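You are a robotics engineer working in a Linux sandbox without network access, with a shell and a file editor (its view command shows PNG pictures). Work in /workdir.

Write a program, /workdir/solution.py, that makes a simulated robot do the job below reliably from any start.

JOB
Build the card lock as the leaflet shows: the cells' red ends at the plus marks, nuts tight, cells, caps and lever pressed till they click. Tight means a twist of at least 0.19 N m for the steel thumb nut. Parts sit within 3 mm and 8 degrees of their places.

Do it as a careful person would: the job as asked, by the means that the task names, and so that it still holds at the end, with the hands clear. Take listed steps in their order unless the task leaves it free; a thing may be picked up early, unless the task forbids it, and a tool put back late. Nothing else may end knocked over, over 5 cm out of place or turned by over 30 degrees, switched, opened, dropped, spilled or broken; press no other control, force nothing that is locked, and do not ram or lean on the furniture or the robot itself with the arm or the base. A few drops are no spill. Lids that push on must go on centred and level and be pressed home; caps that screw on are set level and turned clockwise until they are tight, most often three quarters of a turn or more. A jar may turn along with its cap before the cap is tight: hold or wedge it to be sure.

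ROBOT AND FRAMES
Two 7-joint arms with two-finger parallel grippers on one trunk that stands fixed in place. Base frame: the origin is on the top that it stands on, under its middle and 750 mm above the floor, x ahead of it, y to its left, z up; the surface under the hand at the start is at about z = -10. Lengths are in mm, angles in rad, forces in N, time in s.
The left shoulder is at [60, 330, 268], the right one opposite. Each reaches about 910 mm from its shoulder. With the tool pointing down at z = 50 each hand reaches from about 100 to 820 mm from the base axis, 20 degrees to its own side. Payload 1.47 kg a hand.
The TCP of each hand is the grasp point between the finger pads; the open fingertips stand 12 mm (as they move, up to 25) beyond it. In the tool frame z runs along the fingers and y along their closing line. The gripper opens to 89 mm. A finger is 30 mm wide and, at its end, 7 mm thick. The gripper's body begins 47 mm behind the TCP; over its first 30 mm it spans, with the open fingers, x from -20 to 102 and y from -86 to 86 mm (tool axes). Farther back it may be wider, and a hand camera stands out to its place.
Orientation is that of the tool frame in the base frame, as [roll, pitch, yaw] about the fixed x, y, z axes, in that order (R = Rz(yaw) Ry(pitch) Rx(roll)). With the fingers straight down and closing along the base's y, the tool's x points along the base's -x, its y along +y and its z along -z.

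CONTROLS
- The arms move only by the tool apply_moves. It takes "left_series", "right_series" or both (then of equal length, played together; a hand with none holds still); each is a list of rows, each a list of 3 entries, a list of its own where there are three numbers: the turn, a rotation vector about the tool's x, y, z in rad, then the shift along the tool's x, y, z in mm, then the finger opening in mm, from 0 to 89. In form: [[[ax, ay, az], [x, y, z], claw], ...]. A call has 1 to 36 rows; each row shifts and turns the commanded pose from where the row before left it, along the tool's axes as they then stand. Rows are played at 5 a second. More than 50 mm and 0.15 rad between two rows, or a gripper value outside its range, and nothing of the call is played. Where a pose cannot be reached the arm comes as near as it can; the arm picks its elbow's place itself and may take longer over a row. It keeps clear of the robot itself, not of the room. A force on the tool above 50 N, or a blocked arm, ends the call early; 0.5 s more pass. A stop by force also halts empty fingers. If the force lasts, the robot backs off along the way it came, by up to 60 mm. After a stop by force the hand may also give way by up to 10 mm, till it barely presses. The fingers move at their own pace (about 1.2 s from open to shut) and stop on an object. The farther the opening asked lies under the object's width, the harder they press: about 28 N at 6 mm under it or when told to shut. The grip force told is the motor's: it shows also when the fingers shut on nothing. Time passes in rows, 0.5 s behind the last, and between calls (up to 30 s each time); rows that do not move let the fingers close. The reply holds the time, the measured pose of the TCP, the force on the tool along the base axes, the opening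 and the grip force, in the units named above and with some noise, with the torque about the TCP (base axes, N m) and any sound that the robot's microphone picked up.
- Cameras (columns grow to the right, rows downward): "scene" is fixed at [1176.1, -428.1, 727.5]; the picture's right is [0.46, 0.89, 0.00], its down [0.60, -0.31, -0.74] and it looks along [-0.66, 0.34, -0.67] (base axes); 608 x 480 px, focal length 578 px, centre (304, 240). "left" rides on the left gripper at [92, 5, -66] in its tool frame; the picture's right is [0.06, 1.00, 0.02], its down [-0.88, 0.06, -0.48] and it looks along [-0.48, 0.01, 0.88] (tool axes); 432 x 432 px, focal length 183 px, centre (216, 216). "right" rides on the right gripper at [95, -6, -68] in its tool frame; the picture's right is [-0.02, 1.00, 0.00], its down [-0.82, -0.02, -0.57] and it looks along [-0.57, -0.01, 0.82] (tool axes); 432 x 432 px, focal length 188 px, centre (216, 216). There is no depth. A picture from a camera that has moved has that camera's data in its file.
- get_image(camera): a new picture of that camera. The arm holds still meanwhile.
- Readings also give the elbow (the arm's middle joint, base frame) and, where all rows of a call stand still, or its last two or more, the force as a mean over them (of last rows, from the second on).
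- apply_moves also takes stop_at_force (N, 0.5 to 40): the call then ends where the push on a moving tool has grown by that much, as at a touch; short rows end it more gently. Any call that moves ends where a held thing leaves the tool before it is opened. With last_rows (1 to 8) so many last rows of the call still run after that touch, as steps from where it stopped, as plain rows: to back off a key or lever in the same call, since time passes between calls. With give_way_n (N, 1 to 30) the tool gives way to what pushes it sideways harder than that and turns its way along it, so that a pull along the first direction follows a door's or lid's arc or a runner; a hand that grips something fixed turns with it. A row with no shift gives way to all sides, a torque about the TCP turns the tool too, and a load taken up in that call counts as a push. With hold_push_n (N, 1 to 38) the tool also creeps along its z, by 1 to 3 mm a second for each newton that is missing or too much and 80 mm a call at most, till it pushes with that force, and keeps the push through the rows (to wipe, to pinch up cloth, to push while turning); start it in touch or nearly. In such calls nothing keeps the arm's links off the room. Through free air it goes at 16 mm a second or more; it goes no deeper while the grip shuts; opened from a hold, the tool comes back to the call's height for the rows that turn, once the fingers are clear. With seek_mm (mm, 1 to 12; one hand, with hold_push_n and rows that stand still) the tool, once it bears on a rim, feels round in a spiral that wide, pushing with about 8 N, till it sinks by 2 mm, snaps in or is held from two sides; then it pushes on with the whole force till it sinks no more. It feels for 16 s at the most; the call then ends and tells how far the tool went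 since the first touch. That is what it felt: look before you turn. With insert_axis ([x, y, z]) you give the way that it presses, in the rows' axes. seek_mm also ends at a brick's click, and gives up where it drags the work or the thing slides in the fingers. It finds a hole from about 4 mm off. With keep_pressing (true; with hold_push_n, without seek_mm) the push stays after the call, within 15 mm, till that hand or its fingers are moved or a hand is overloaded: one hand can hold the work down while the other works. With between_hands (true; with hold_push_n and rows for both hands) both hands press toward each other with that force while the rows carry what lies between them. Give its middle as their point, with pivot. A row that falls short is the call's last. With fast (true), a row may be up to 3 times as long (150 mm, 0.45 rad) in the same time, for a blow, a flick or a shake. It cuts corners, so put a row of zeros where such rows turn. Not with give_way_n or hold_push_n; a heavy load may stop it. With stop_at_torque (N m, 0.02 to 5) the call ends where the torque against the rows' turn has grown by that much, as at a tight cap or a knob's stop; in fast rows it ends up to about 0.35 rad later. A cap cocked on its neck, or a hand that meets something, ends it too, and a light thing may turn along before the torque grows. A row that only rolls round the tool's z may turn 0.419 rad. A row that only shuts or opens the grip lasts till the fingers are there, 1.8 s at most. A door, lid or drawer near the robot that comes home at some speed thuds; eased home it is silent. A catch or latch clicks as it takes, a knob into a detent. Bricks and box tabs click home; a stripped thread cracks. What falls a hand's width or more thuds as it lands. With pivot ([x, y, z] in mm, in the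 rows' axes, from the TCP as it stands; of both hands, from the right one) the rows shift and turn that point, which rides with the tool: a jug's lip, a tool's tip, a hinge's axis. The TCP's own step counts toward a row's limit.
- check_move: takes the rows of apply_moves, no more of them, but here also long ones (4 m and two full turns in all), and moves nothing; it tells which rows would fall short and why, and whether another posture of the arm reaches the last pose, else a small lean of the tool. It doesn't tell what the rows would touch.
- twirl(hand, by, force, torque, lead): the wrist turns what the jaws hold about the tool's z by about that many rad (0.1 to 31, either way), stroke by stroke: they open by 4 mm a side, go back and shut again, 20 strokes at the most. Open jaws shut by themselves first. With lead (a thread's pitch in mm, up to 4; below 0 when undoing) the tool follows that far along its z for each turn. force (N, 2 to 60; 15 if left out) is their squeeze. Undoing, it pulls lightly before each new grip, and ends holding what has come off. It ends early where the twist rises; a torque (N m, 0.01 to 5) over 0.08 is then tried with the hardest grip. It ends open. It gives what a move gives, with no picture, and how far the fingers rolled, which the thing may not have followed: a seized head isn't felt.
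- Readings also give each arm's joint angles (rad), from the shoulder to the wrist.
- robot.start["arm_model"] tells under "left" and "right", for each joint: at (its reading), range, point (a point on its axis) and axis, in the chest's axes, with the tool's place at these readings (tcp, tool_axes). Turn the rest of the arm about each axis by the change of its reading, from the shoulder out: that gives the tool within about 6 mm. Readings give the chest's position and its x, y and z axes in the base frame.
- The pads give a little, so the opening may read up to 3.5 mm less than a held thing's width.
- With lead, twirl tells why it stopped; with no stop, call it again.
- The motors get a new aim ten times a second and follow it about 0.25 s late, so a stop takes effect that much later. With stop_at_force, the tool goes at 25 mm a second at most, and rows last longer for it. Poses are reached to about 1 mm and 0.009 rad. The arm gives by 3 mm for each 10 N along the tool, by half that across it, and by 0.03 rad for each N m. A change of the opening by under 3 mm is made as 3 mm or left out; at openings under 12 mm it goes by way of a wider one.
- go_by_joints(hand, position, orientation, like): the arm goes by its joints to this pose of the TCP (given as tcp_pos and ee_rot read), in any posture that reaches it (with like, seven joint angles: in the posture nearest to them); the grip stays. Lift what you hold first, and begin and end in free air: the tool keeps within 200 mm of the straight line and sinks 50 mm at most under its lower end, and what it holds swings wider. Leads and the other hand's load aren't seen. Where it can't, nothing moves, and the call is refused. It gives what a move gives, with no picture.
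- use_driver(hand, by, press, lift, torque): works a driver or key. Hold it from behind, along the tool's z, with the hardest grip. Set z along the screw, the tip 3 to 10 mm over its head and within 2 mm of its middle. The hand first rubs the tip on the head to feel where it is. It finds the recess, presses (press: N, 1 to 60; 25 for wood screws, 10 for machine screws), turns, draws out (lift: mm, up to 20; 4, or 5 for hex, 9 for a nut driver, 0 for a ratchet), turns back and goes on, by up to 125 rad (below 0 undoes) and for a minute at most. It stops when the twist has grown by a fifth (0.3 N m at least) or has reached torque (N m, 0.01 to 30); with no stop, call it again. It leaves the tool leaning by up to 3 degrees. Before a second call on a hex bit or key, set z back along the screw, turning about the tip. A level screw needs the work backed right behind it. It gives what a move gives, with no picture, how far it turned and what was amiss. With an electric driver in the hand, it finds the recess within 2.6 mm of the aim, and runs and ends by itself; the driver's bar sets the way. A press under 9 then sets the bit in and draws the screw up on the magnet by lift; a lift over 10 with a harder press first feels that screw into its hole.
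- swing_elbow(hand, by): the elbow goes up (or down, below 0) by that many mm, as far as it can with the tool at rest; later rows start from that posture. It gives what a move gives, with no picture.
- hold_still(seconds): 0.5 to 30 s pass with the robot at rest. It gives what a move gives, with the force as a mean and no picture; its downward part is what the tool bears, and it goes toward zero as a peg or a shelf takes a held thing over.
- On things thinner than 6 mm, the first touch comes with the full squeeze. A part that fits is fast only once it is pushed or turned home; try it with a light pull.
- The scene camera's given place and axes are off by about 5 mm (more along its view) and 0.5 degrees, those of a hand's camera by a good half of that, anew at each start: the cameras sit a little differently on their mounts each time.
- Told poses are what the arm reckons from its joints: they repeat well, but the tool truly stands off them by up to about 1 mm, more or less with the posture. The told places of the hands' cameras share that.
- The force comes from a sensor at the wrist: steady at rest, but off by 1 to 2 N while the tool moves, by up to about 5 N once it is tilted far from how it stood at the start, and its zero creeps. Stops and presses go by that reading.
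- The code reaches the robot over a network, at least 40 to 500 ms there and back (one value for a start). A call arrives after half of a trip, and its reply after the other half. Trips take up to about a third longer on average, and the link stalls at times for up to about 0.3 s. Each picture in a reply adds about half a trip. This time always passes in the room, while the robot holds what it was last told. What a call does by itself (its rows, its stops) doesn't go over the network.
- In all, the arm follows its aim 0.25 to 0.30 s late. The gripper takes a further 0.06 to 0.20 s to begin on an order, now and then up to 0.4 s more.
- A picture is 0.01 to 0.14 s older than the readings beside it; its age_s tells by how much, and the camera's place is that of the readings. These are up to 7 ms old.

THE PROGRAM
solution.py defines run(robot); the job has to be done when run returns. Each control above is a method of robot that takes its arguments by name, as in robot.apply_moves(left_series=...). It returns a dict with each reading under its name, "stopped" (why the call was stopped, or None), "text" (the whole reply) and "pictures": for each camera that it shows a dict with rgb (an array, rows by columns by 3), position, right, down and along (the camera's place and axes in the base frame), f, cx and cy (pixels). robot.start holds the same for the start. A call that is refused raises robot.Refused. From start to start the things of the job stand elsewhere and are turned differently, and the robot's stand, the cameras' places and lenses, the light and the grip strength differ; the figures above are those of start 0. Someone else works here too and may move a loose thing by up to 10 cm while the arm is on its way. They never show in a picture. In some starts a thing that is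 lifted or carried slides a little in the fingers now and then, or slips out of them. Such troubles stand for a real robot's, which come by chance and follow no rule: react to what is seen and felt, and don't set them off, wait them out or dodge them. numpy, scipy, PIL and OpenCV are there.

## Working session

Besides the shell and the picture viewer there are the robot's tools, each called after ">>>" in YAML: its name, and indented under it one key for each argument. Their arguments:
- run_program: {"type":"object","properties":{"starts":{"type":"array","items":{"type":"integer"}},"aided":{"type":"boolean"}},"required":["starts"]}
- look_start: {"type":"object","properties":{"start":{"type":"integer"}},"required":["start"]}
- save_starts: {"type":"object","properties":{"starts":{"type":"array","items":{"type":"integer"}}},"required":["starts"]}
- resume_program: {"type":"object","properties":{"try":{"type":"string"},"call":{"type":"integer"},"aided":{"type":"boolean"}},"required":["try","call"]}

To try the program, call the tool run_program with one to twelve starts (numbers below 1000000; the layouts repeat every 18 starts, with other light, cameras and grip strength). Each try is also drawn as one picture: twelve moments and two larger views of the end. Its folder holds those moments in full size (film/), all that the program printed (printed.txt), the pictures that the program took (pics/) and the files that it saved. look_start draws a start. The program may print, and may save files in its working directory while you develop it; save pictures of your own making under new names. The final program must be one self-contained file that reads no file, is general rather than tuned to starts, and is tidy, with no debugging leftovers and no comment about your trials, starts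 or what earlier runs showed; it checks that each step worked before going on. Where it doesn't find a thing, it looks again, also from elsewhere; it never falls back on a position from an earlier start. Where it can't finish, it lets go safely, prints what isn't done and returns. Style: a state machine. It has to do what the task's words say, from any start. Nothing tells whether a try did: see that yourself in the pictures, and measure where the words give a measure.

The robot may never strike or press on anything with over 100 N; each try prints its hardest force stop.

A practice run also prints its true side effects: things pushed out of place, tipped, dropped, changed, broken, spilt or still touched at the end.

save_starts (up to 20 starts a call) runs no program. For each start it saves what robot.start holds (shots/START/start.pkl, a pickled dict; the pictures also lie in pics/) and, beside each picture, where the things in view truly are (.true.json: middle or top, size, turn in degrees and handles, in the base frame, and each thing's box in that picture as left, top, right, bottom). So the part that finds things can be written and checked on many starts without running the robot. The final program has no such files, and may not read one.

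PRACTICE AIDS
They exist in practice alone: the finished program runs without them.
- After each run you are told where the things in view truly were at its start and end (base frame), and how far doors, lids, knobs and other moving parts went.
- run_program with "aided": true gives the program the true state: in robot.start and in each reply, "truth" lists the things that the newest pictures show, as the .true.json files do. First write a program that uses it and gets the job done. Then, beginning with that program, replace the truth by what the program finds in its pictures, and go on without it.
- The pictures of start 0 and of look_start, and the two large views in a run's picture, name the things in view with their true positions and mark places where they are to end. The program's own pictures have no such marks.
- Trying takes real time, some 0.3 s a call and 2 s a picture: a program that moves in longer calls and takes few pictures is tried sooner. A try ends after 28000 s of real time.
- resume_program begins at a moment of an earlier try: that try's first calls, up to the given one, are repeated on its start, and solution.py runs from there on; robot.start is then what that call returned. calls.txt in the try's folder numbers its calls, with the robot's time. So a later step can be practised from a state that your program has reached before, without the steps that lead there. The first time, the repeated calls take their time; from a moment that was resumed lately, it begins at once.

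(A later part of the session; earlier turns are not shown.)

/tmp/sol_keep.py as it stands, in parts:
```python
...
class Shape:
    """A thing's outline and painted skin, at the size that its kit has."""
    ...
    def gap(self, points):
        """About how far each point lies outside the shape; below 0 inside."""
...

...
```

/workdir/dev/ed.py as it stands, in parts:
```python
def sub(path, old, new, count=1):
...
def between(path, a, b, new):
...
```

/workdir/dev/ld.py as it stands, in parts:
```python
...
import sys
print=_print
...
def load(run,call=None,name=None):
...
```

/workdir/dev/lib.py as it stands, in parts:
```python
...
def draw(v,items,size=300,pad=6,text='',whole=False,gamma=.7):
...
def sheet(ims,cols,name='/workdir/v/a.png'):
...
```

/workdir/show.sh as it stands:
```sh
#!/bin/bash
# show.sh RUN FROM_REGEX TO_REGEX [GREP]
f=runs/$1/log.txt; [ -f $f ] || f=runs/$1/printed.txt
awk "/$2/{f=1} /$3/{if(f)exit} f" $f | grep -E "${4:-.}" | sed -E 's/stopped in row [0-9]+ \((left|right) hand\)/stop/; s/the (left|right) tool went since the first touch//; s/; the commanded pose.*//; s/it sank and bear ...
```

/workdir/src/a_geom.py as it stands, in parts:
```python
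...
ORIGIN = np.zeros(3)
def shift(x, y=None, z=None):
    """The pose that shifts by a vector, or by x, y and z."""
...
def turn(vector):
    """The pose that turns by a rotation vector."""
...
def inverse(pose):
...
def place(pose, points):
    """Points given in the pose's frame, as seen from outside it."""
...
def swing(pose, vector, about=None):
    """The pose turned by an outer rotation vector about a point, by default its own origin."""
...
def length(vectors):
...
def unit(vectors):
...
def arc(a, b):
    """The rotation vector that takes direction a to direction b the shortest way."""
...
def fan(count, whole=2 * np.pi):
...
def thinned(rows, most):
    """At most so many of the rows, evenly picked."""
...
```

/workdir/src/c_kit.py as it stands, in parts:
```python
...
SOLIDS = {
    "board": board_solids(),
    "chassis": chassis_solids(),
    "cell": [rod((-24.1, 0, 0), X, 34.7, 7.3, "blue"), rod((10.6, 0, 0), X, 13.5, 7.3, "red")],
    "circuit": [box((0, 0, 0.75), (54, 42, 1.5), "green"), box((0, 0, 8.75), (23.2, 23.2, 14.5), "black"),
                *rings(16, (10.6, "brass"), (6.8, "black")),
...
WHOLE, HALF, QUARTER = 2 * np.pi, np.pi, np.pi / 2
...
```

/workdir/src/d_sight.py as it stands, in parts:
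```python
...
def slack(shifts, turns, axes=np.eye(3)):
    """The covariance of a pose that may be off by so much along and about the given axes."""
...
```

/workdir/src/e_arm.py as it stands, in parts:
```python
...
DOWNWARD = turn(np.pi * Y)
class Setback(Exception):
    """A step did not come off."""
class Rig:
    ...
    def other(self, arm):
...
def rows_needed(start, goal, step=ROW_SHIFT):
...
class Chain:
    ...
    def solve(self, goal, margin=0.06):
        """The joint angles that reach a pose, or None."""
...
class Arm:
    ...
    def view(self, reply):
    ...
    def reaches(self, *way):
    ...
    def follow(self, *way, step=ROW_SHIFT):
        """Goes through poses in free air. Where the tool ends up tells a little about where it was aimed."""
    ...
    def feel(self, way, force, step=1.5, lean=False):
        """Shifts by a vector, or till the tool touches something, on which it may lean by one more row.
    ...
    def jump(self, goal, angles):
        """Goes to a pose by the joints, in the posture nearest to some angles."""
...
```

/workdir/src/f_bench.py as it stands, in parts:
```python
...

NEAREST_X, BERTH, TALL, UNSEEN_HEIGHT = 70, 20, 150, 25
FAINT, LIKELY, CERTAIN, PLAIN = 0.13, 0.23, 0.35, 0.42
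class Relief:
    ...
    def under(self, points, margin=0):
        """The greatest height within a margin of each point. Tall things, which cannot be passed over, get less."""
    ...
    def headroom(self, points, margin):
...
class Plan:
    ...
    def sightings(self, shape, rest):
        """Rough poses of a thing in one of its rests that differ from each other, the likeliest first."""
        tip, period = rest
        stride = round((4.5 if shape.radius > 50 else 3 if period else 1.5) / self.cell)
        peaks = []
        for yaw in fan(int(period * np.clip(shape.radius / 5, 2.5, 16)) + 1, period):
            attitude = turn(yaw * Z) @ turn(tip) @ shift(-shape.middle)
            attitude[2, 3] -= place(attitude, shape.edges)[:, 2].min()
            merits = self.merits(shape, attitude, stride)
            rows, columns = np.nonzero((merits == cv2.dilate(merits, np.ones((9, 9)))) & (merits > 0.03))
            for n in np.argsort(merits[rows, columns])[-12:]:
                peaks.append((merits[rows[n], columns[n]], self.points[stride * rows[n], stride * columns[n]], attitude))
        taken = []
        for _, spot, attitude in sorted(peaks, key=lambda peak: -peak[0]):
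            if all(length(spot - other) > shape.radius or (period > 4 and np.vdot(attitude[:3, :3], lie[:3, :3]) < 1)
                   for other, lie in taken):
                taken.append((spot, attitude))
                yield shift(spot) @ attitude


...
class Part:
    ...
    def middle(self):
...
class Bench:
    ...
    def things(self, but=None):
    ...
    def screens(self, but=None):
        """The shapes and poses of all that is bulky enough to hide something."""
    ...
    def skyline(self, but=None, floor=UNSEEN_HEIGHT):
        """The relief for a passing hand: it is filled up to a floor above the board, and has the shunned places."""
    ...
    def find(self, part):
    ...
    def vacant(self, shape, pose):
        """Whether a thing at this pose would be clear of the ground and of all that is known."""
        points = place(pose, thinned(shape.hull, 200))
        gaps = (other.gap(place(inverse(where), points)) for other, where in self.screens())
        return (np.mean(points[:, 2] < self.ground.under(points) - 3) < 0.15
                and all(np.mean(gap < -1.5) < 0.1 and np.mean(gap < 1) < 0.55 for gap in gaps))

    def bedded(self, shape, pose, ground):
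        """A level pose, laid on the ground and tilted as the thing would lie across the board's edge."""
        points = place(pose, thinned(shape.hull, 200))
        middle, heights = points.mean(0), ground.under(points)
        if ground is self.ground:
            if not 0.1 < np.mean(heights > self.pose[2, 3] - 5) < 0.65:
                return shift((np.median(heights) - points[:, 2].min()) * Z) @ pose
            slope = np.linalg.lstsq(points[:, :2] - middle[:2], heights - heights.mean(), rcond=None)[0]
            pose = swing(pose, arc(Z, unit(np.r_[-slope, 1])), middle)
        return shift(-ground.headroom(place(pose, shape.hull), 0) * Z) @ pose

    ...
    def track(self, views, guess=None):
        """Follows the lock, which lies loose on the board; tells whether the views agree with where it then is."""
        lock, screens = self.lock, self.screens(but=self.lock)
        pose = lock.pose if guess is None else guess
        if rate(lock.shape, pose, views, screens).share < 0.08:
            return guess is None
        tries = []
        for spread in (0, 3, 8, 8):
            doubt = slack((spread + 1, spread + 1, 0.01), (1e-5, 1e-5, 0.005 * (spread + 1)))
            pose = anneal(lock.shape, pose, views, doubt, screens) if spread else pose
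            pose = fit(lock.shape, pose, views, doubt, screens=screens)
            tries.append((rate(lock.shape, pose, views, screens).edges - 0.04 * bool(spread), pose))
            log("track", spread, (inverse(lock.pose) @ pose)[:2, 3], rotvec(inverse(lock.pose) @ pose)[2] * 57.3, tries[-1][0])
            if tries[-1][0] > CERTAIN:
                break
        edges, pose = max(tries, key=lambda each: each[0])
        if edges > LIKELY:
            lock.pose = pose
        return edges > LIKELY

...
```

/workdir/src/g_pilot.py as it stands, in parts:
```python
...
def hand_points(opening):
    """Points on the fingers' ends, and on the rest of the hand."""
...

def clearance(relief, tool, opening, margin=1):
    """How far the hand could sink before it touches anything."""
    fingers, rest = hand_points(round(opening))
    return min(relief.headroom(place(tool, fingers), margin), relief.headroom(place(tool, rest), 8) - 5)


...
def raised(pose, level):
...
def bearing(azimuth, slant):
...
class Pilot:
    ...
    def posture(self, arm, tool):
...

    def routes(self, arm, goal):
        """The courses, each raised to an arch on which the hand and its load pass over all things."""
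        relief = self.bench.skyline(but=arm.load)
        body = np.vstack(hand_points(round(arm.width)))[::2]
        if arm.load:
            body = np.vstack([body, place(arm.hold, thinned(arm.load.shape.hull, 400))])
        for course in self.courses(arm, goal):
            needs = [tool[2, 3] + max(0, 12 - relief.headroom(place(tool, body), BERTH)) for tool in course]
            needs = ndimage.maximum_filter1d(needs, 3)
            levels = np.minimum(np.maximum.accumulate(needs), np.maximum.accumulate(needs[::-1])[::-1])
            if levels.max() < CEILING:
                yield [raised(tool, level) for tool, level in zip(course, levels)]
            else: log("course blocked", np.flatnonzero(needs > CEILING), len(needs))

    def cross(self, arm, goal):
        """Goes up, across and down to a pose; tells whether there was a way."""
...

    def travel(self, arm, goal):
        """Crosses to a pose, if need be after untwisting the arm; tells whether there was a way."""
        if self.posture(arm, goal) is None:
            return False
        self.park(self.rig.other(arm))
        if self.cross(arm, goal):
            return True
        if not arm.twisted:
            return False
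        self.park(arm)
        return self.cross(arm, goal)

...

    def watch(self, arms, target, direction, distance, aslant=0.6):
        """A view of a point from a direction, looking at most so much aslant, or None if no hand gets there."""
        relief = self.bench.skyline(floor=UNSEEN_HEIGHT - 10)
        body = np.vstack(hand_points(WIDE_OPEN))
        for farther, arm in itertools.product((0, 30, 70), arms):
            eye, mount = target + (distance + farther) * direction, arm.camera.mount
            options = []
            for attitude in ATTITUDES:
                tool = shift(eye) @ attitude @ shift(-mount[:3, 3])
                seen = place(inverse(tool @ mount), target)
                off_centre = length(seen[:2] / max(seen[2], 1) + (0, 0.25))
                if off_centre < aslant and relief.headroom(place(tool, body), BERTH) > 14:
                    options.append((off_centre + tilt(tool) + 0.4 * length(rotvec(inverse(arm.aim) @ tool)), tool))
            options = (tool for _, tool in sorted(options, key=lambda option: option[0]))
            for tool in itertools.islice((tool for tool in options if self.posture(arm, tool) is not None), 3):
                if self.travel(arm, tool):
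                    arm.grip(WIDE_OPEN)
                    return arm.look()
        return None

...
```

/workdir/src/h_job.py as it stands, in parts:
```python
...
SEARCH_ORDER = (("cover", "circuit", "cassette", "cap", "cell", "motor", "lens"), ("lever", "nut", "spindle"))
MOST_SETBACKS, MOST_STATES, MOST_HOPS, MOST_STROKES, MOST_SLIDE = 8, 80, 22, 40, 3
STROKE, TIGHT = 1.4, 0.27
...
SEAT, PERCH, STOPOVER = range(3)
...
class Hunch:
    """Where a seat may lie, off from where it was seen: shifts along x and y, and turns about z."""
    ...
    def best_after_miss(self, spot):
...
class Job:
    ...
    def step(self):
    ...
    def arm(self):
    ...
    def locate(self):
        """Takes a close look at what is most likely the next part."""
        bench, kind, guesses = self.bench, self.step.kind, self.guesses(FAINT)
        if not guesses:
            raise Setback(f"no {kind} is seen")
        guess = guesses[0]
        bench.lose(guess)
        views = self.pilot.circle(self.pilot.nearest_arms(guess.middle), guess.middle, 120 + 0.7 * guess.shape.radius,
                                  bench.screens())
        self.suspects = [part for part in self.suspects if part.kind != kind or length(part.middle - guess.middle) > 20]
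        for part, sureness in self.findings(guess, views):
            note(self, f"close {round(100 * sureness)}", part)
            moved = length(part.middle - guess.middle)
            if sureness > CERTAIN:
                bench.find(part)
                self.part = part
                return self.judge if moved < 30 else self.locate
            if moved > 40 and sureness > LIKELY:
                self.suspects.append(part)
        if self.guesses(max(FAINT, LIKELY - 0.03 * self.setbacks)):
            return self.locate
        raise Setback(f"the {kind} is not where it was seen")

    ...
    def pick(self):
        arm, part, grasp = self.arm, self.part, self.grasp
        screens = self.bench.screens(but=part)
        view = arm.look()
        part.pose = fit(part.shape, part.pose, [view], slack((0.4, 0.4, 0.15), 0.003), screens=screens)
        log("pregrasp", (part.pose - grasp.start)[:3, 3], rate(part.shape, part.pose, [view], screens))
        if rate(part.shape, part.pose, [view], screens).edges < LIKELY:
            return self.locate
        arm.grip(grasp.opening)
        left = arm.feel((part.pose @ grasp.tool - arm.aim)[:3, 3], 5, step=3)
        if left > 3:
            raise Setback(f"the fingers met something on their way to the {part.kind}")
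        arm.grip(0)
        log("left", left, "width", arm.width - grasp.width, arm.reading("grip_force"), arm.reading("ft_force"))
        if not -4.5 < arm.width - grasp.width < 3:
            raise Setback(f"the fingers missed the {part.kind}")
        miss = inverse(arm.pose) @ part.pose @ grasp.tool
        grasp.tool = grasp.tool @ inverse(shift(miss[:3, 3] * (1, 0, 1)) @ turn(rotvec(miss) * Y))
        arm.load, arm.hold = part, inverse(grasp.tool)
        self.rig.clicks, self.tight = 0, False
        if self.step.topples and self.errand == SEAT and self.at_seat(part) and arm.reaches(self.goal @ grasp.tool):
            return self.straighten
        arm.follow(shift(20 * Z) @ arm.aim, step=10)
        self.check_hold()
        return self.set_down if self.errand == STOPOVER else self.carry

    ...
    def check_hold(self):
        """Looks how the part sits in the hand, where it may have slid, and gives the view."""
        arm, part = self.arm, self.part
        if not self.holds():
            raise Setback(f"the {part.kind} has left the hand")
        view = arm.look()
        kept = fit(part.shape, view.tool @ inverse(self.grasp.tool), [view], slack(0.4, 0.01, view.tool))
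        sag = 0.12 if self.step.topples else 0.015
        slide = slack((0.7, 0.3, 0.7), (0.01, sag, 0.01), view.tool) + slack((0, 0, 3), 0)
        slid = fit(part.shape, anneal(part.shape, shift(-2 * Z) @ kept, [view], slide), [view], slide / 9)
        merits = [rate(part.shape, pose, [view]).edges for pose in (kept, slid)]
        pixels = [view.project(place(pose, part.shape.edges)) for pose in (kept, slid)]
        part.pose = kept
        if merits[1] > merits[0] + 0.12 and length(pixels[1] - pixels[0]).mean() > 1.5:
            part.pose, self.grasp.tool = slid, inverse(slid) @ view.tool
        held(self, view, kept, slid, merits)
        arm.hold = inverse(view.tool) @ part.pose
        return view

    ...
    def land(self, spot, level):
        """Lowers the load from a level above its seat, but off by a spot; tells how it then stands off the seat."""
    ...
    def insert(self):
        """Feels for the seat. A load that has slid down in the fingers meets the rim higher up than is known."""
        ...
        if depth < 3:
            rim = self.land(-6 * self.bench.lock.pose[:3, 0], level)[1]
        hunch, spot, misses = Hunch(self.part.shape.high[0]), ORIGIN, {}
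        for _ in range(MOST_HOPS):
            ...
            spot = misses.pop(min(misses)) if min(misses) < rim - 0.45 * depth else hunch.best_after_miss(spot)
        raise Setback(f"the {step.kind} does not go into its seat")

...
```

View /workdir/v/a.png

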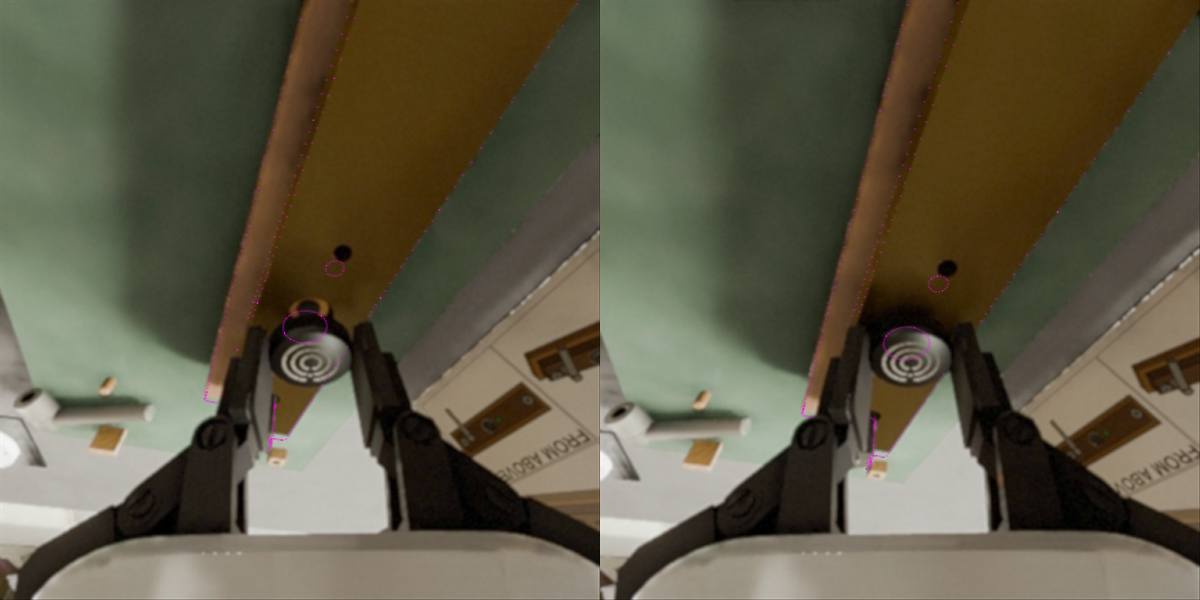

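```bash
cd /workdir; export OMP_NUM_THREADS=1; cat > /tmp/e.py <<'E'
exec(open('/workdir/dev/ed.py').read())
H='src/h_job.py'; F='src/f_bench.py'; K='src/c_kit.py'; P='src/g_pilot.py'
sub(F,'.edges - 0.04 * bool(spread), pose))','.edges - 0.1 / len(views) * bool(spread), pose))')
between(F,'''        gaps = (other.gap(place(inverse(where), points))''','''    def bedded''','''        for other, where in self.screens():
            if length(place(where, other.middle) - place(pose, shape.middle)) < other.radius + shape.radius:
                gaps = other.gap(place(inverse(where), points))
                engulfed = shape.gap(place(inverse(pose) @ where, thinned(other.hull, 200))) < -1.5
                if np.mean(gaps < -1.5) > 0.1 or np.mean(gaps < 1) > 0.55 or engulfed.mean() > 0.15:
                    return False
        return np.mean(points[:, 2] < self.ground.under(points) - 3) < 0.15

''')
sub(H,'''        sag = 0.12 if self.step.topples else 0.015
        slide = slack((0.7, 0.3, 0.7), (0.01, sag, 0.01), view.tool) + slack((0, 0, 3), 0)
''','''        sag = 0.12 if self.step.topples else 0.015
        slide = slack(0.25, (0.01, sag, 0.01), view.tool) + slack((0, 0, 3), 0)
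''')
between(H,'''        hunch, spot, misses = Hunch''','''        raise Setback(f"the {step.kind} does not go into''','''        hunch, aim, bias, misses = Hunch(self.part.shape.high[0]), ORIGIN, ORIGIN, {}
        for _ in range(MOST_HOPS):
            spot, height = self.land(aim - bias, level)
            rim = np.clip(height - 0.25 * depth, rim, max(rim, step.rim + MOST_SLIDE))
            if height < rim - 0.45 * depth:
                return self.push_home if step.topples and self.errand == SEAT else self.release
            misses[height], level, bias = spot, max(height, rim) + 3, bias + 0.4 * (spot - aim)
            aim = misses.pop(min(misses)) if min(misses) < rim - 0.45 * depth else hunch.best_after_miss(spot)
''')
sub(H,'MOST_SLIDE = 8, 80, 22, 40, 3','MOST_SLIDE = 8, 80, 28, 40, 3')
sub(H,'''            if sureness > CERTAIN:
                bench.find(part)
                self.part = part
                return self.judge if moved < 30 else self.locate
''','''            if sureness > CERTAIN:
                confirmed = moved < 30 and (guess is self.part or part.rating.merit > PLAIN)
                bench.find(part)
                self.part = part
                return self.judge if confirmed else self.locate
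''')
sub(H,'''        """Takes a close look at what is most likely the next part."""''','''        """Takes a close look at what is most likely the next part, and a second one unless it shows plainly."""''')
sub(H,'''        arm.follow(shift(20 * Z) @ arm.aim, step=10)
        self.check_hold()
''','''        if arm.feel(20 * Z, 12, step=5) > 5:
            arm.load = None
            raise Setback(f"the {part.kind} does not come up")
        self.check_hold()
''')
between(P,'''    def routes(self, arm, goal):''','''        for course in self.courses''','''    def routes(self, arm, goal):
        """The courses, each raised to an arch on which the hand and its load pass over all things."""
        relief, body = self.bench.skyline(but=arm.load), body_points(arm)
''')
sub(P,'''def clearance(''','''def body_points(arm):
    """Points on an arm's hand and its load."""
    hand = np.vstack(hand_points(round(arm.width)))[::2]
    return np.vstack([hand, place(arm.hold, thinned(arm.load.shape.hull, 400))]) if arm.load else hand


def clearance(''')
between(P,'''    def travel(self, arm, goal):''','''    def watch(''','''    def get_clear(self, arm):
        """Where the robot itself keeps a hand from rising straight, it rises on a slant; tells whether it did."""
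        if arm.reaches(shift(100 * Z) @ arm.aim):
            return False
        relief, body = self.bench.relief(but=arm.load), body_points(arm)
        roomy = np.array([360, arm.chain.shoulder[1] / 3, 400]) - arm.aim[:3, 3]
        righting = arc(-arm.aim[:3, 2], unit(roomy))
        for aside, share, yaw in itertools.product((0, 70), (1, 0.5, 0), fan(8)):
            way = [shift(n * (100 * Z + aside * bearing(yaw, QUARTER))) @ swing(arm.aim, n * share * righting)
                   for n in np.linspace(0, 1, 9)]
            rooms = [relief.headroom(place(tool, body), 4) for tool in way]
            if (aside or not yaw) and min(rooms[1:]) > min(rooms[0], 8) and arm.reaches(*way[1:]):
                arm.follow(*way[1:])
                return True
        return False

    def travel(self, arm, goal):
        """Crosses to a pose, if need be after getting clear or untwisting the arm; tells whether there was a way."""
        if self.posture(arm, goal) is None:
            return False
        self.park(self.rig.other(arm))
        if self.cross(arm, goal) or self.get_clear(arm) and self.cross(arm, goal):
            return True
        if not arm.twisted:
            return False
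        self.park(arm)
        return self.cross(arm, goal)

    def park(self, arm):
        """Takes a hand aside, where its arm has room to untwist."""
        if not arm.parked:
            side = np.sign(arm.chain.shoulder[1])
            rest = shift(arm.chain.shoulder + (190, side * 250, 60)) @ turn((np.pi + 0.9 * side) * Z) @ DOWNWARD
            if not (self.cross(arm, rest) or self.get_clear(arm) and self.cross(arm, rest)):
                arm.follow(raised(arm.aim, 200))
            if arm.twisted or rows_needed(arm.aim, rest) > 1:
                arm.jump(rest, arm.chain.solve(rest))
            arm.parked = True

''')
E
python /tmp/e.py; python mk.py resume=026_start19:976;  python dev/tfind.py; sed -n 975,978p runs/026_start19/calls.txt | cut -c1-150
```

```text
024_start3 2.32209849357605
   nut [309. 341.  10.] [-0.73  0.68  0.01] <m0.42 e0.39 p0.97 s1.26> err 0.5
   nut [304. 345.  10.] [ 0.75 -0.67  0.  ] <m0.29 e0.27 p0.90 s1.30> err 5.7
024_start4 2.7851552963256836
   spindle [ 415. -212.   34.] [ 0.01 -0.    1.  ] <m0.38 e0.41 p0.74 s0.80> err 0.7
   spindle [ 469. -232.   23.] [0.04 0.19 0.98] <m0.27 e0.26 p0.98 s1.02> err 58.4
024_start2 37.15123128890991
   lever [ 186. -342.   17.] [ 0.91 -0.41  0.04] <m0.51 e0.51 p0.97 s0.98> err 0.4
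   lever [ 195. -349.   29.] [ 0.11  0.08 -0.99] <m0.35 e0.34 p0.75 s1.06> err 17.2
024_start13 760 22 21.105426788330078
   nut [359. 323.  10.] [-0.66  0.75  0.01] <m0.30 e0.28 p0.85 s1.30> err 0.7
   nut [ 478. -288.   17.] [-0.14 -0.21 -0.97] <m0.25 e0.32 p0.59 s0.70> err 409.4
   nut [340. 322.   8.] [0.54 0.11 0.84] <m0.23 e0.23 p0.89 s1.03> err 19.2
024_start13 892 28 21.014471292495728
   nut [359. 323.  12.] [-0.26  0.12  0.96] <m0.26 e0.26 p0.70 s0.99> err 2.6
   nut [338. 321.   4.] [-0.37  0.09  0.92] <m0.24 e0.23 p0.93 s1.05> err 21.8
   nut [194. 267.  19.] [ 0.98 -0.06 -0.18] <m0.23 e0.22 p0.81 s1.28> err 175.1
024_start3 914 30 18.55271577835083
   nut [308. 340.  10.] [-0.75  0.67  0.01] <m0.42 e0.40 p0.94 s1.36> err 0.9
   nut [304. 344.  10.] [ 0.74 -0.67  0.01] <m0.32 e0.31 p0.84 s1.21> err 5.7
   nut [ 218. -354.    6.] [-0.94 -0.02  0.33] <m0.26 e0.25 p0.85 s1.13> err 495.6
024_start4 538 24 19.40351939201355
   spindle [ 414. -212.   33.] [ 0.01 -0.02  1.  ] <m0.36 e0.40 p0.67 s0.79> err 0.8
   spindle [310. -44.  13.] [-0.16 -0.99 -0.  ] <m0.16 e0.18 p0.73 s0.72> err 199.0
   spindle [375. 337.  19.] [ 0.03 -0.88  0.48] <m0.15 e0.17 p0.62 s1.02> err 550.9
024_start4 678 24 14.24913239479065
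   spindle [ 415. -212.   33.] [-0.01 -0.01  1.  ] <m0.38 e0.44 p0.76 s0.68> err 0.6
   spindle [ 430. -198.   35.] [0.3  0.56 0.78] <m0.10 e0.10 p0.75 s0.82> err 20.7
   spindle [193. -50.  13.] [-0.14 -0.99  0.  ] <m0.09 e0.12 p0.72 s0.57> err 275.1
975 1857.7 s apply_moves
976 1859.5 s apply_moves
977 1859.8 s check_move
978 1859.8 s check_move
```

```bash
cd /workdir; export OMP_NUM_THREADS=1; cat > /tmp/t.py <<'E'
exec(open('/workdir/dev/ld.py').read())
job,view,st,d=load('026_start13',811,'locate'); b=job.bench; p=job.part
print(p.middle,[ (f.middle.round(1)) for f in b.fixtures[:7]])
points=place(p.pose,thinned(p.shape.hull,200))
for f in b.fixtures[3:7]:
    g=f.shape.gap(place(inverse(f.pose),points)); print(np.mean(g<-1.5),np.mean(g<0),np.mean(g<1),np.mean(p.shape.gap(place(inverse(p.pose)@f.pose,f.shape.hull))<-1.5))
sheet([draw(view(i),[(p.shape,p.pose)]+[(f.shape,f.pose) for f in b.fixtures[3:7]],300,20) for i in (161,162,163)],3)
E
python /tmp/t.py
```

```text
[ 481.37 -286.37   17.49] [array([ 294. , -304. ,   23.1]), array([ 290.3, -211.3,   17.1]), array([264.9, 191.2,  12.5]), array([ 479.2, -294.9,   17.1]), array([ 486.5, -287. ,   17.1]), array([ 478.6, -279.7,   17.1]), array([ 471.3, -287.6,   17.1])]
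0.0 0.065 0.165 0.0975609756097561
0.02 0.1 0.205 0.18292682926829268
0.025 0.105 0.16 0.1402439024390244
0.03 0.1 0.17 0.06097560975609756
```

View /workdir/v/a.png

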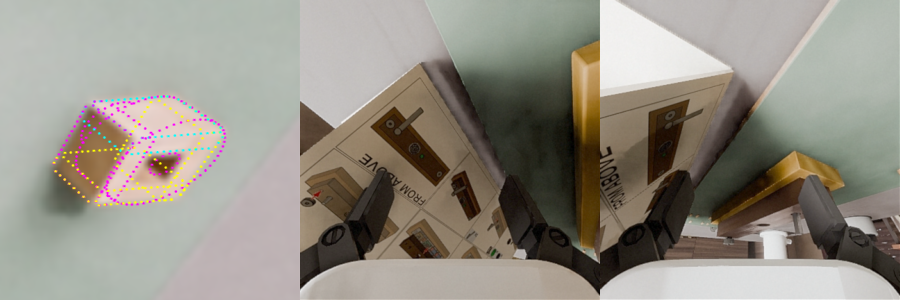

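```bash
cd /workdir; export OMP_NUM_THREADS=1; cat > /tmp/e.py <<'E'
exec(open('/workdir/dev/ed.py').read())
H='src/h_job.py'; F='src/f_bench.py'; K='src/c_kit.py'; P='src/g_pilot.py'
sub(F,'''                engulfed = shape.gap(place(inverse(pose) @ where, thinned(other.hull, 200))) < -1.5
                if np.mean(gaps < -1.5) > 0.1 or np.mean(gaps < 1) > 0.55 or engulfed.mean() > 0.15:
''','''                engulfs = np.mean(shape.gap(place(inverse(pose) @ where, thinned(other.hull, 200))) < -0.3) > 0.15
                if np.mean(gaps < -1.5) > 0.1 or np.mean(gaps < 1) > 0.55 or engulfs and shape.radius < BULKY:
''')
sub(F,'''of all that is known."""''','''of all that is known. Bulky ones are hollow."""''')
sub(F,'NEAREST_X, BERTH, TALL, UNSEEN_HEIGHT = 70, 20, 150, 25','NEAREST_X, BERTH, TALL, BULKY, UNSEEN_HEIGHT = 70, 20, 150, 45, 25')
sub(F,'4.5 if shape.radius > 50 else','4.5 if shape.radius > BULKY else')
E
python /tmp/e.py; python mk.py; python - <<'E'
exec(open('/workdir/dev/ld.py').read())
print({k:round(Shape(s,.92).radius) for k,s in SOLIDS.items()})
E
python dev/tfind.py | sed -n 10,18p; python mk.py resume=026_start19:976
```

```text
{'board': 356, 'chassis': 156, 'cell': 23, 'circuit': 32, 'motor': 20, 'cassette': 24, 'spindle': 24, 'cover': 136, 'nut': 14, 'cap': 19, 'lens': 9, 'lever': 59}
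024_start13 760 22 19.63674235343933
   nut [359. 323.  10.] [-0.66  0.75  0.01] <m0.30 e0.28 p0.85 s1.30> err 0.7
   nut [340. 322.   8.] [0.54 0.11 0.84] <m0.23 e0.23 p0.89 s1.03> err 19.2
   nut [339. 327.  11.] [-0.13  0.99  0.06] <m0.21 e0.20 p0.82 s1.39> err 20.7
024_start13 892 28 19.050074815750122
   nut [359. 323.  12.] [-0.26  0.12  0.96] <m0.26 e0.26 p0.70 s0.99> err 2.6
   nut [338. 321.   4.] [-0.37  0.09  0.92] <m0.24 e0.23 p0.93 s1.05> err 21.8
   nut [194. 267.  19.] [ 0.98 -0.06 -0.18] <m0.23 e0.22 p0.81 s1.28> err 175.1
024_start3 914 30 18.501365423202515
```

>>> resume_program:
  try: "026_start19"
  call: 976
  aided: true

```text
start 19: the program ran to its end; ended at 1927 s after 66 calls; force stops 0; side effects: none; picture: runs/027_start19/film.png
truly, at the start (base frame, mm): spring cassette middle [330.0, -177.0, 19.0], turned -117.0 degrees; square spindle middle [487.0, -261.0, 37.0], turned -93.0 degrees; clutch motor middle [516.0, -65.0, 22.0], turned 135.0 degrees; reader circuit middle [434.0, -283.0, 19.0], turned 44.0 degrees; bronze lock cover middle [221.0, 34.0, 26.0], turned 103.0 degrees; lock cell middle [456.0, 340.0, 18.0], turned 106.0 degrees; lock cell middle [478.0, 246.0, 18.0], turned -94.0 degrees; lock cell middle [416.0, 338.0, 18.0], turned 90.0 degrees; lock cell middle [417.0, 254.0, 18.0], turned 90.0 degrees; steel thumb nut middle [342.0, 381.0, 18.0], turned -88.0 degrees; steel thumb nut middle [367.0, 227.0, 18.0], turned -68.0 degrees; round reader cap middle [179.0, 308.0, 9.0], turned 121.0 degrees; green signal lens middle [256.0, 356.0, 18.0], turned 152.0 degrees; door lever middle [194.0, -189.0, 20.0], turned 177.0 degrees; lock chassis middle [405.0, 40.0, 49.0], turned -90.0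 degrees; card lock board middle [361.0, 39.0, 18.0], turned -90.0 degrees
truly, at the end (base frame, mm): bronze lock cover middle [405.0, 39.0, 56.0], turned -90.0 degrees; steel thumb nut middle [405.0, 170.0, 78.0], turned 168.0 degrees; steel thumb nut middle [406.0, -91.0, 78.0], turned -61.0 degrees; round reader cap middle [405.0, 19.0, 75.0], turned -141.0 degrees; green signal lens middle [405.0, 59.0, 75.0], turned -74.0 degrees; door lever middle [358.0, -58.0, 93.0], turned -92.0 degrees
[1042] The lock is built.
[1042] END left 0 t 1926.9 MB 263
```

```bash
cd /workdir; python mk.py; ./show.sh 027_start19 '^\[' XXX | cut -c1-160 | head -50
```

```text
[976 t1860 cpu1 v2] locate lever
 SHORT 977 (row 1: the arm would meet the other arm; short by 52.0 mm and 0.0 rad; another posture of the arm reaches the last pose)
 SHORT 978 (row 1: the arm would meet the other arm; short by 52.0 mm and 0.0 rad; another posture of the arm reaches the last pose)
 SHORT 979 (row 1: the arm would meet the other arm; short by 52.0 mm and 0.0 rad; another posture of the arm reaches the last pose)
 SHORT 980 (row 1: the arm would meet the other arm; short by 84.0 mm and 0.0 rad; no clear posture reaches the last pose from here; it does with the tool turne
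 SHORT 981 (row 1: the arm would meet the other arm; short by 11.0 mm and 0.209 rad; another posture of the arm reaches the last pose)
 SHORT 982 (row 1: the arm would meet the other arm; short by 9.0 mm and 0.087 rad; another posture of the arm reaches the last pose)
 SHORT 983 (row 2: the arm would meet the other arm; short by 9.0 mm and 0.0 rad; no clear posture reaches the last pose from here; it does with the tool turned
 SHORT 984 (row 1: the arm would meet the other arm; short by 12.0 mm and 0.192 rad; another posture of the arm reaches the last pose)
 SHORT 985 (row 1: the arm would meet the other arm; short by 12.0 mm and 0.192 rad; another posture of the arm reaches the last pose)
 SHORT 986 (row 1: the arm would meet the other arm; short by 13.0 mm and 0.209 rad; another posture of the arm reaches the last pose)
 SHORT 987 (row 1: the arm would meet the other arm; short by 13.0 mm and 0.209 rad; another posture of the arm reaches the last pose)
 SHORT 988 (row 1: the arm would meet the other arm; short by 13.0 mm and 0.209 rad; another posture of the arm reaches the last pose)
 SHORT 989 (row 1: the arm would meet the other arm; short by 13.0 mm and 0.209 rad; another posture of the arm reaches the last pose)
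 SHORT 990 (row 1: the arm would meet the other arm; short by 12.0 mm and 0.192 rad; another posture of the arm reaches the last pose)
 SHORT 991 (row 1: the arm would meet the other arm; short by 12.0 mm and 0.192 rad; another posture of the arm reaches the last pose)
 SHORT 992 (row 1: the arm would meet the other arm; short by 10.0 mm and 0.07 rad; another posture of the arm reaches the last pose)
 SHORT 993 (row 1: the arm would meet the other arm; short by 11.0 mm and 0.087 rad; another posture of the arm reaches the last pose)
 SHORT 994 (row 1: the arm would meet the other arm; short by 11.0 mm and 0.087 rad; another posture of the arm reaches the last pose)
 SHORT 995 (row 1: the arm would meet the other arm; short by 11.0 mm and 0.087 rad; another posture of the arm reaches the last pose)
 SHORT 996 (row 1: the arm would meet the other arm; short by 12.0 mm and 0.105 rad; another posture of the arm reaches the last pose)
 SHORT 997 (row 1: the arm would meet the other arm; short by 11.0 mm and 0.087 rad; another posture of the arm reaches the last pose)
 SHORT 998 (row 1: the arm would meet the other arm; short by 10.0 mm and 0.087 rad; another posture of the arm reaches the last pose)
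 SHORT 999 (row 1: the arm would meet the other arm; short by 10.0 mm and 0.07 rad; another posture of the arm reaches the last pose)
 SHORT 1000 (row 6: the arm is stretched; short by 9.0 mm and 0.0 rad; no clear posture reaches the last pose from here; it does with the tool turned by [-0.017
 track 0 [-0.3 -0.08] -0.12 0.46
 close 61 lever [361.9 -37.2 91.1] z [-0.05 0.09 0.99] <m0.55 e0.57 p0.78 s0.92> err [-0.1 -0.2 0.1] tilt 6 yaw -117.0
[1012 t1881 cpu4 v5] judge lever
 SEAT lever [0.61 -1.53 1.76] 27.65 <m0.55 e0.57 p0.78 s0.92> False
[1012 t1881 cpu4 v5] choose_grasp lever
 grasp 0 left 0.45 tilt 0.10/0.00 [0. 0. 30.35] 24 18 8
[1016 t1886 cpu5 v5] pick lever
 pregrasp [0.13 -0.07 -0.05] <m0.59 e0.59 p0.81 s0.99>
 left -0.36 width 0.02 28.5 [-1.5 -0.6 0.5]
[1021 t1893 cpu5 v6] straighten lever
 TRUE-MOVE 1022 apply_moves spindle [405. -60. 70. 3.] -> [407. -61. 70. 0.]
 hold v6 [0.46 0.56] [-0.1 -0.5 0.] [0.4 -0.3 -0.1] [-0.3 -1. 1.7] [1.4 0.8 0.6] err [0.4 0.3 -0.6]
 track 0 [-0.56 -0.12] -0.03 0.56
 land [0. 0. 0.] -> [-0.18 -0.95 0.42] [-0.22 0.15 0.01] [-2.3 0. 2.6]
[1025 t1899 cpu5 v7] push_home lever
 push 14 [0.55 -0.64 1.21] [-0.22 0.14 0.12] [-5.3 2.8 13.9] 
 SOUND 1027 apply_moves snap
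 push 22 [0.25 0.06 -0.79] [-0.05 0.19 0.18] [-9.4 7.1 21.5] heard: snap
[1029 t1907 cpu5 v7] fasten lever
[1029 t1907 cpu5 v7] inspect lever
 track 0 [0.64 0.32] -0.02 0.58
 seat0 lever [358.5 -58.5 94.1] z [0. 0. 1.] <m0.50 e0.51 p0.73 s0.93> err [0.5 -0.5 1.1] tilt 0 yaw -92.0
 SEAT lever [0.24 -1.11 0.49] 2.03 <m0.50 e0.51 p0.73 s0.93> True
 piece cover <m0.37 e0.58 p0.96 s0.31>
The lock is built.
```

>>> run_program:
  starts: [18,20,21,22,23,25,26,27]
  aided: true

```text
start 18: the program ran to its end; ended at 1901 s after 995 calls; force stops 0; side effects: none; picture: runs/028_start18/film.png
truly, at the start (base frame, mm): spring cassette middle [290.0, -158.0, 10.0], turned 70.0 degrees; square spindle middle [859.0, 107.0, 28.0], turned -176.0 degrees; clutch motor middle [502.0, 132.0, 13.0], turned 29.0 degrees; reader circuit middle [829.0, 37.0, 10.0], turned 35.0 degrees; bronze lock cover middle [618.0, -135.0, 17.0], turned 155.0 degrees; lock cell middle [268.0, 76.0, 9.0], turned 11.0 degrees; lock cell middle [337.0, 106.0, 9.0], turned 180.0 degrees; lock cell middle [274.0, 43.0, 9.0], turned -177.0 degrees; lock cell middle [357.0, 47.0, 9.0], turned -177.0 degrees; steel thumb nut middle [306.0, -28.0, 10.0], turned -69.0 degrees; steel thumb nut middle [363.0, -18.0, 10.0], turned -21.0 degrees; round reader cap middle [632.0, 140.0, 9.0], turned 72.0 degrees; green signal lens middle [384.0, -151.0, 9.0], turned -6.0 degrees; door lever middle [862.0, -80.0, 13.0], turned -55.0 degrees; card lock leaflet middle [581.0, 300.0, 120.0], turned 3.0 degrees; lock chassis middle [568.0, 45.0, 40.0], turned 3.0 degrees
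truly, at the end (base frame, mm): bronze lock cover middle [569.0, 45.0, 46.0], turned 3.0 degrees; steel thumb nut middle [696.0, 53.0, 68.0], turned 174.0 degrees; steel thumb nut middle [440.0, 38.0, 68.0], turned -84.0 degrees; round reader cap middle [589.0, 46.0, 65.0], turned 55.0 degrees; green signal lens middle [549.0, 44.0, 65.0], turned -22.0 degrees; door lever middle [670.0, 4.0, 84.0], turned 3.0 degrees
[995] The lock is built.
[995] END left 0 t 1900.5 MB 448

start 20: the program ran to its end; ended at 2259 s after 1218 calls; force stops 0; side effects: none; picture: runs/028_start20/film.png
truly, at the start (base frame, mm): spring cassette middle [483.0, -30.0, 19.0], turned -83.0 degrees; square spindle middle [456.0, -380.0, 37.0], turned -83.0 degrees; clutch motor middle [492.0, -227.0, 22.0], turned 48.0 degrees; reader circuit middle [500.0, -334.0, 19.0], turned 55.0 degrees; bronze lock cover middle [287.0, -112.0, 26.0], turned 87.0 degrees; lock cell middle [432.0, 194.0, 18.0], turned 82.0 degrees; lock cell middle [445.0, 97.0, 18.0], turned -79.0 degrees; lock cell middle [380.0, 176.0, 18.0], turned 94.0 degrees; lock cell middle [378.0, 105.0, 18.0], turned 75.0 degrees; steel thumb nut middle [301.0, 179.0, 19.0], turned 150.0 degrees; steel thumb nut middle [323.0, 128.0, 19.0], turned -171.0 degrees; round reader cap middle [203.0, 222.0, 18.0], turned 157.0 degrees; green signal lens middle [152.0, 70.0, 6.0], turned 135.0 degrees; door lever middle [187.0, -342.0, 17.0], turned -116.0 degrees; lock chassis middle [401.0, -107.0, 49.0], turned -87.0 degrees; card lock board middle [357.0, -109.0, 19.0], turned -87.0 degrees
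truly, at the end (base frame, mm): bronze lock cover middle [401.0, -107.0, 55.0], turned -86.0 degrees; steel thumb nut middle [393.0, 22.0, 77.0], turned 11.0 degrees; steel thumb nut middle [408.0, -234.0, 77.0], turned 35.0 degrees; round reader cap middle [402.0, -126.0, 74.0], turned 55.0 degrees; green signal lens middle [400.0, -87.0, 74.0], turned 47.0 degrees; door lever middle [360.0, -206.0, 92.0], turned -88.0 degrees
[605] Setback: the cover does not go into its seat.
[608] Setback: the left hand did not arrive: stopped in row 27 (left hand): the held thing left the tool; the commanded pose is now the measured one.
[1016] Setback: the right hand did not arrive: stopped in row 8 (right hand): the held thing left the tool; the commanded pose is now the measured one.
[1218] The lock is built.
[1218] END left 0 t 2259.2 MB 465

start 21: the program ran to its end; ended at 2008 s after 1042 calls; force stops 0; side effects: none; picture: runs/028_start21/film.png
truly, at the start (base frame, mm): spring cassette middle [347.0, -194.0, 17.0], turned -82.0 degrees; square spindle middle [500.0, -287.0, 35.0], turned 109.0 degrees; clutch motor middle [515.0, 113.0, 20.0], turned 158.0 degrees; reader circuit middle [558.0, -369.0, 6.0], turned -110.0 degrees; bronze lock cover middle [167.0, -45.0, 13.0], turned -89.0 degrees; lock cell middle [486.0, 252.0, 16.0], turned 91.0 degrees; lock cell middle [446.0, 178.0, 16.0], turned -88.0 degrees; lock cell middle [408.0, 263.0, 16.0], turned -89.0 degrees; lock cell middle [412.0, 182.0, 16.0], turned 93.0 degrees; steel thumb nut middle [320.0, 336.0, 6.0], turned 91.0 degrees; steel thumb nut middle [335.0, 148.0, 17.0], turned -152.0 degrees; round reader cap middle [163.0, 277.0, 5.0], turned -157.0 degrees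; green signal lens middle [184.0, 187.0, 5.0], turned 66.0 degrees; door lever middle [237.0, -269.0, 19.0], turned 175.0 degrees; lock chassis middle [410.0, -24.0, 47.0], turned -87.0 degrees; card lock board middle [367.0, -26.0, 17.0], turned -87.0 degrees
truly, at the end (base frame, mm): bronze lock cover middle [411.0, -25.0, 53.0], turned -87.0 degrees; steel thumb nut middle [417.0, -149.0, 74.0], turned 11.0 degrees; steel thumb nut middle [404.0, 101.0, 74.0], turned 108.0 degrees; round reader cap middle [412.0, -44.0, 71.0], turned -85.0 degrees; green signal lens middle [410.0, -6.0, 71.0], turned 3.0 degrees; door lever middle [370.0, -123.0, 89.0], turned -87.0 degrees
[1042] The lock is built.
[1042] END left 0 t 2008.3 MB 474

start 22: the program ran to its end; ended at 2328 s after 1189 calls; force stops 0; side effects: none; picture: runs/028_start22/film.png
truly, at the start (base frame, mm): spring cassette middle [431.0, -81.0, 16.0], turned 93.0 degrees; square spindle middle [415.0, -212.0, 33.0], turned -101.0 degrees; clutch motor middle [448.0, 61.0, 19.0], turned -32.0 degrees; reader circuit middle [338.0, -270.0, 12.0], turned -22.0 degrees; bronze lock cover middle [221.0, 32.0, 23.0], turned 93.0 degrees; lock cell middle [439.0, 346.0, 15.0], turned 88.0 degrees; lock cell middle [418.0, 266.0, 15.0], turned -108.0 degrees; lock cell middle [367.0, 343.0, 15.0], turned 92.0 degrees; lock cell middle [381.0, 268.0, 15.0], turned 88.0 degrees; steel thumb nut middle [340.0, 405.0, 7.0], turned 81.0 degrees; steel thumb nut middle [322.0, 271.0, 16.0], turned 89.0 degrees; round reader cap middle [198.0, 370.0, 15.0], turned 127.0 degrees; lock chassis middle [363.0, 69.0, 45.0], turned -92.0 degrees; card lock board middle [321.0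, 70.0, 16.0], turned -92.0 degrees; card lock leaflet middle [611.0, 50.0, 127.0], turned -93.0 degrees
truly, at the end (base frame, mm): bronze lock cover middle [359.0, 68.0, 51.0], turned -90.0 degrees; steel thumb nut middle [359.0, -53.0, 72.0], turned -92.0 degrees; steel thumb nut middle [360.0, 190.0, 72.0], turned 69.0 degrees; round reader cap middle [359.0, 50.0, 68.0], turned 170.0 degrees; green signal lens middle [359.0, 87.0, 68.0], turned 152.0 degrees; door lever middle [314.0, -24.0, 86.0], turned -90.0 degrees
[310] Setback: the left hand did not arrive: stopped in row 11 (left hand): the held thing left the tool; the commanded pose is now the measured one.
[533] Setback: the spindle is not where it was seen.
[1189] The lock is built.
[1189] END left 0 t 2328.3 MB 456

start 23: the program ran to its end; ended at 1785 s after 969 calls; force stops 0; side effects: none; picture: runs/028_start23/film.png
truly, at the start (base frame, mm): spring cassette middle [282.0, 307.0, 17.0], turned 89.0 degrees; square spindle middle [407.0, -229.0, 33.0], turned 92.0 degrees; clutch motor middle [458.0, -28.0, 19.0], turned -110.0 degrees; reader circuit middle [331.0, -294.0, 12.0], turned 95.0 degrees; bronze lock cover middle [124.0, 83.0, 12.0], turned -102.0 degrees; lock cell middle [457.0, 336.0, 16.0], turned 80.0 degrees; lock cell middle [453.0, 254.0, 16.0], turned -95.0 degrees; lock cell middle [400.0, 334.0, 16.0], turned 81.0 degrees; lock cell middle [396.0, 247.0, 16.0], turned 89.0 degrees; steel thumb nut middle [345.0, 324.0, 16.0], turned 107.0 degrees; steel thumb nut middle [349.0, 261.0, 16.0], turned 2.0 degrees; round reader cap middle [459.0, 60.0, 16.0], turned 77.0 degrees; green signal lens middle [167.0, 287.0, 5.0], turned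 112.0 degrees; door lever middle [256.0, -208.0, 19.0], turned -175.0 degrees; card lock leaflet middle [617.0, -15.0, 127.0], turned -95.0 degrees; lock chassis middle [379.0, 47.0, 45.0], turned -91.0 degrees
truly, at the end (base frame, mm): bronze lock cover middle [379.0, 48.0, 51.0], turned -92.0 degrees; steel thumb nut middle [375.0, -74.0, 72.0], turned -110.0 degrees; steel thumb nut middle [382.0, 169.0, 72.0], turned -18.0 degrees; round reader cap middle [378.0, 29.0, 69.0], turned 119.0 degrees; green signal lens middle [379.0, 66.0, 69.0], turned -131.0 degrees; door lever middle [331.0, -44.0, 86.0], turned -92.0 degrees
[969] The lock is built.
[969] END left 0 t 1785.2 MB 504

start 25: the program ran to its end; ended at 2114 s after 1006 calls; force stops 0; side effects: none; picture: runs/028_start25/film.png
truly, at the start (base frame, mm): spring cassette middle [523.0, -185.0, 13.0], turned 166.0 degrees; square spindle middle [474.0, -326.0, 31.0], turned -95.0 degrees; clutch motor middle [341.0, -177.0, 16.0], turned -7.0 degrees; reader circuit middle [343.0, -306.0, 13.0], turned 135.0 degrees; bronze lock cover middle [193.0, -21.0, 15.0], turned 92.0 degrees; lock cell middle [469.0, 255.0, 12.0], turned 79.0 degrees; lock cell middle [479.0, 140.0, 12.0], turned -67.0 degrees; lock cell middle [434.0, 267.0, 12.0], turned 89.0 degrees; lock cell middle [432.0, 178.0, 12.0], turned 100.0 degrees; steel thumb nut middle [352.0, 183.0, 13.0], turned 138.0 degrees; steel thumb nut middle [392.0, 145.0, 13.0], turned 122.0 degrees; round reader cap middle [272.0, 245.0, 12.0], turned -92.0 degrees; green signal lens middle [327.0, 146.0, 12.0], turned 38.0 degrees; door lever middle [213.0, -242.0, 14.0], turned 165.0 degrees; lock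 chassis middle [423.0, -45.0, 43.0], turned -89.0 degrees; card lock board middle [379.0, -46.0, 13.0], turned -89.0 degrees
truly, at the end (base frame, mm): bronze lock cover middle [424.0, -46.0, 50.0], turned -89.0 degrees; steel thumb nut middle [425.0, -173.0, 72.0], turned 78.0 degrees; steel thumb nut middle [421.0, 83.0, 72.0], turned 75.0 degrees; round reader cap middle [424.0, -65.0, 68.0], turned 96.0 degrees; green signal lens middle [424.0, -26.0, 68.0], turned 14.0 degrees; door lever middle [379.0, -144.0, 87.0], turned -89.0 degrees
[1006] The lock is built.
[1006] END left 0 t 2113.9 MB 483

start 26: the program ran to its end; ended at 2239 s after 1059 calls; force stops 0; side effects: none; picture: runs/028_start26/film.png
truly, at the start (base frame, mm): spring cassette middle [386.0, -224.0, 13.0], turned 105.0 degrees; square spindle middle [473.0, -277.0, 30.0], turned 4.0 degrees; clutch motor middle [364.0, -180.0, 15.0], turned 63.0 degrees; reader circuit middle [317.0, -281.0, 13.0], turned 20.0 degrees; bronze lock cover middle [288.0, 99.0, 19.0], turned -90.0 degrees; lock cell middle [485.0, 267.0, 12.0], turned 84.0 degrees; lock cell middle [482.0, 181.0, 12.0], turned -91.0 degrees; lock cell middle [454.0, 290.0, 12.0], turned 77.0 degrees; lock cell middle [443.0, 196.0, 12.0], turned 86.0 degrees; steel thumb nut middle [383.0, 234.0, 12.0], turned 86.0 degrees; steel thumb nut middle [360.0, 207.0, 12.0], turned 92.0 degrees; round reader cap middle [260.0, 370.0, 1.0], turned -22.0 degrees; green signal lens middle [194.0, 12.0, 1.0], turned 69.0 degrees; door lever middle [192.0, -261.0, 10.0], turned 123.0 degrees; lock chassis middle [416.0, -5.0, 41.0], turned -94.0 degrees; card lock board middle [374.0, -2.0,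 12.0], turned -94.0 degrees
truly, at the end (base frame, mm): bronze lock cover middle [417.0, -4.0, 47.0], turned -94.0 degrees; steel thumb nut middle [407.0, -128.0, 69.0], turned 124.0 degrees; steel thumb nut middle [425.0, 118.0, 69.0], turned 75.0 degrees; round reader cap middle [416.0, -23.0, 65.0], turned 157.0 degrees; green signal lens middle [418.0, 15.0, 65.0], turned -29.0 degrees; door lever middle [365.0, -95.0, 83.0], turned -94.0 degrees
[1059] The lock is built.
[1059] END left 0 t 2239.1 MB 496

start 27: the program ran to its end; ended at 3355 s after 1858 calls; force stops 0; side effects: none; picture: runs/028_start27/film.png
truly, at the start (base frame, mm): spring cassette middle [500.0, -23.0, 17.0], turned 72.0 degrees; square spindle middle [434.0, -229.0, 34.0], turned -69.0 degrees; clutch motor middle [315.0, 19.0, 19.0], turned 41.0 degrees; reader circuit middle [359.0, -268.0, 17.0], turned -120.0 degrees; bronze lock cover middle [205.0, 184.0, 23.0], turned 81.0 degrees; lock cell middle [489.0, 323.0, 16.0], turned 85.0 degrees; lock cell middle [483.0, 230.0, 16.0], turned -99.0 degrees; lock cell middle [417.0, 347.0, 16.0], turned 81.0 degrees; lock cell middle [410.0, 259.0, 16.0], turned 84.0 degrees; steel thumb nut middle [343.0, 333.0, 16.0], turned -141.0 degrees; steel thumb nut middle [344.0, 250.0, 16.0], turned 138.0 degrees; round reader cap middle [300.0, 404.0, 7.0], turned -170.0 degrees; green signal lens middle [163.0, 22.0, 4.0], turned -142.0 degrees; door lever middle [152.0, -189.0, 14.0], turned -158.0 degrees; card lock leaflet middle [649.0, -19.0, 126.0], turned -95.0 degrees; lock chassis middle [394.0, 41.0, 46.0], turned -95.0 degrees
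truly, at the end (base frame, mm): square spindle middle [387.0, -52.0, 66.0], turned 84.0 degrees; bronze lock cover middle [395.0, 44.0, 52.0], turned -95.0 degrees; steel thumb nut middle [383.0, -82.0, 74.0], turned -131.0 degrees; steel thumb nut middle [407.0, 169.0, 74.0], turned 69.0 degrees; round reader cap middle [393.0, 24.0, 71.0], turned 140.0 degrees; green signal lens middle [396.0, 64.0, 73.0], turned 54.0 degrees; door lever middle [155.0, -187.0, 14.0], turned -158.0 degrees
[853] Setback: the right hand did not arrive: stopped in row 2 (right hand): the held thing left the tool; the commanded pose is now the measured one.
[1110] Setback: the lens does not go into its seat.
[1494] Setback: the lens does not go into its seat.
[1682] Setback: the lens does not go into its seat.
[1858] Not done: lens, lever.
[1858] END left 2 t 3354.5 MB 494
```

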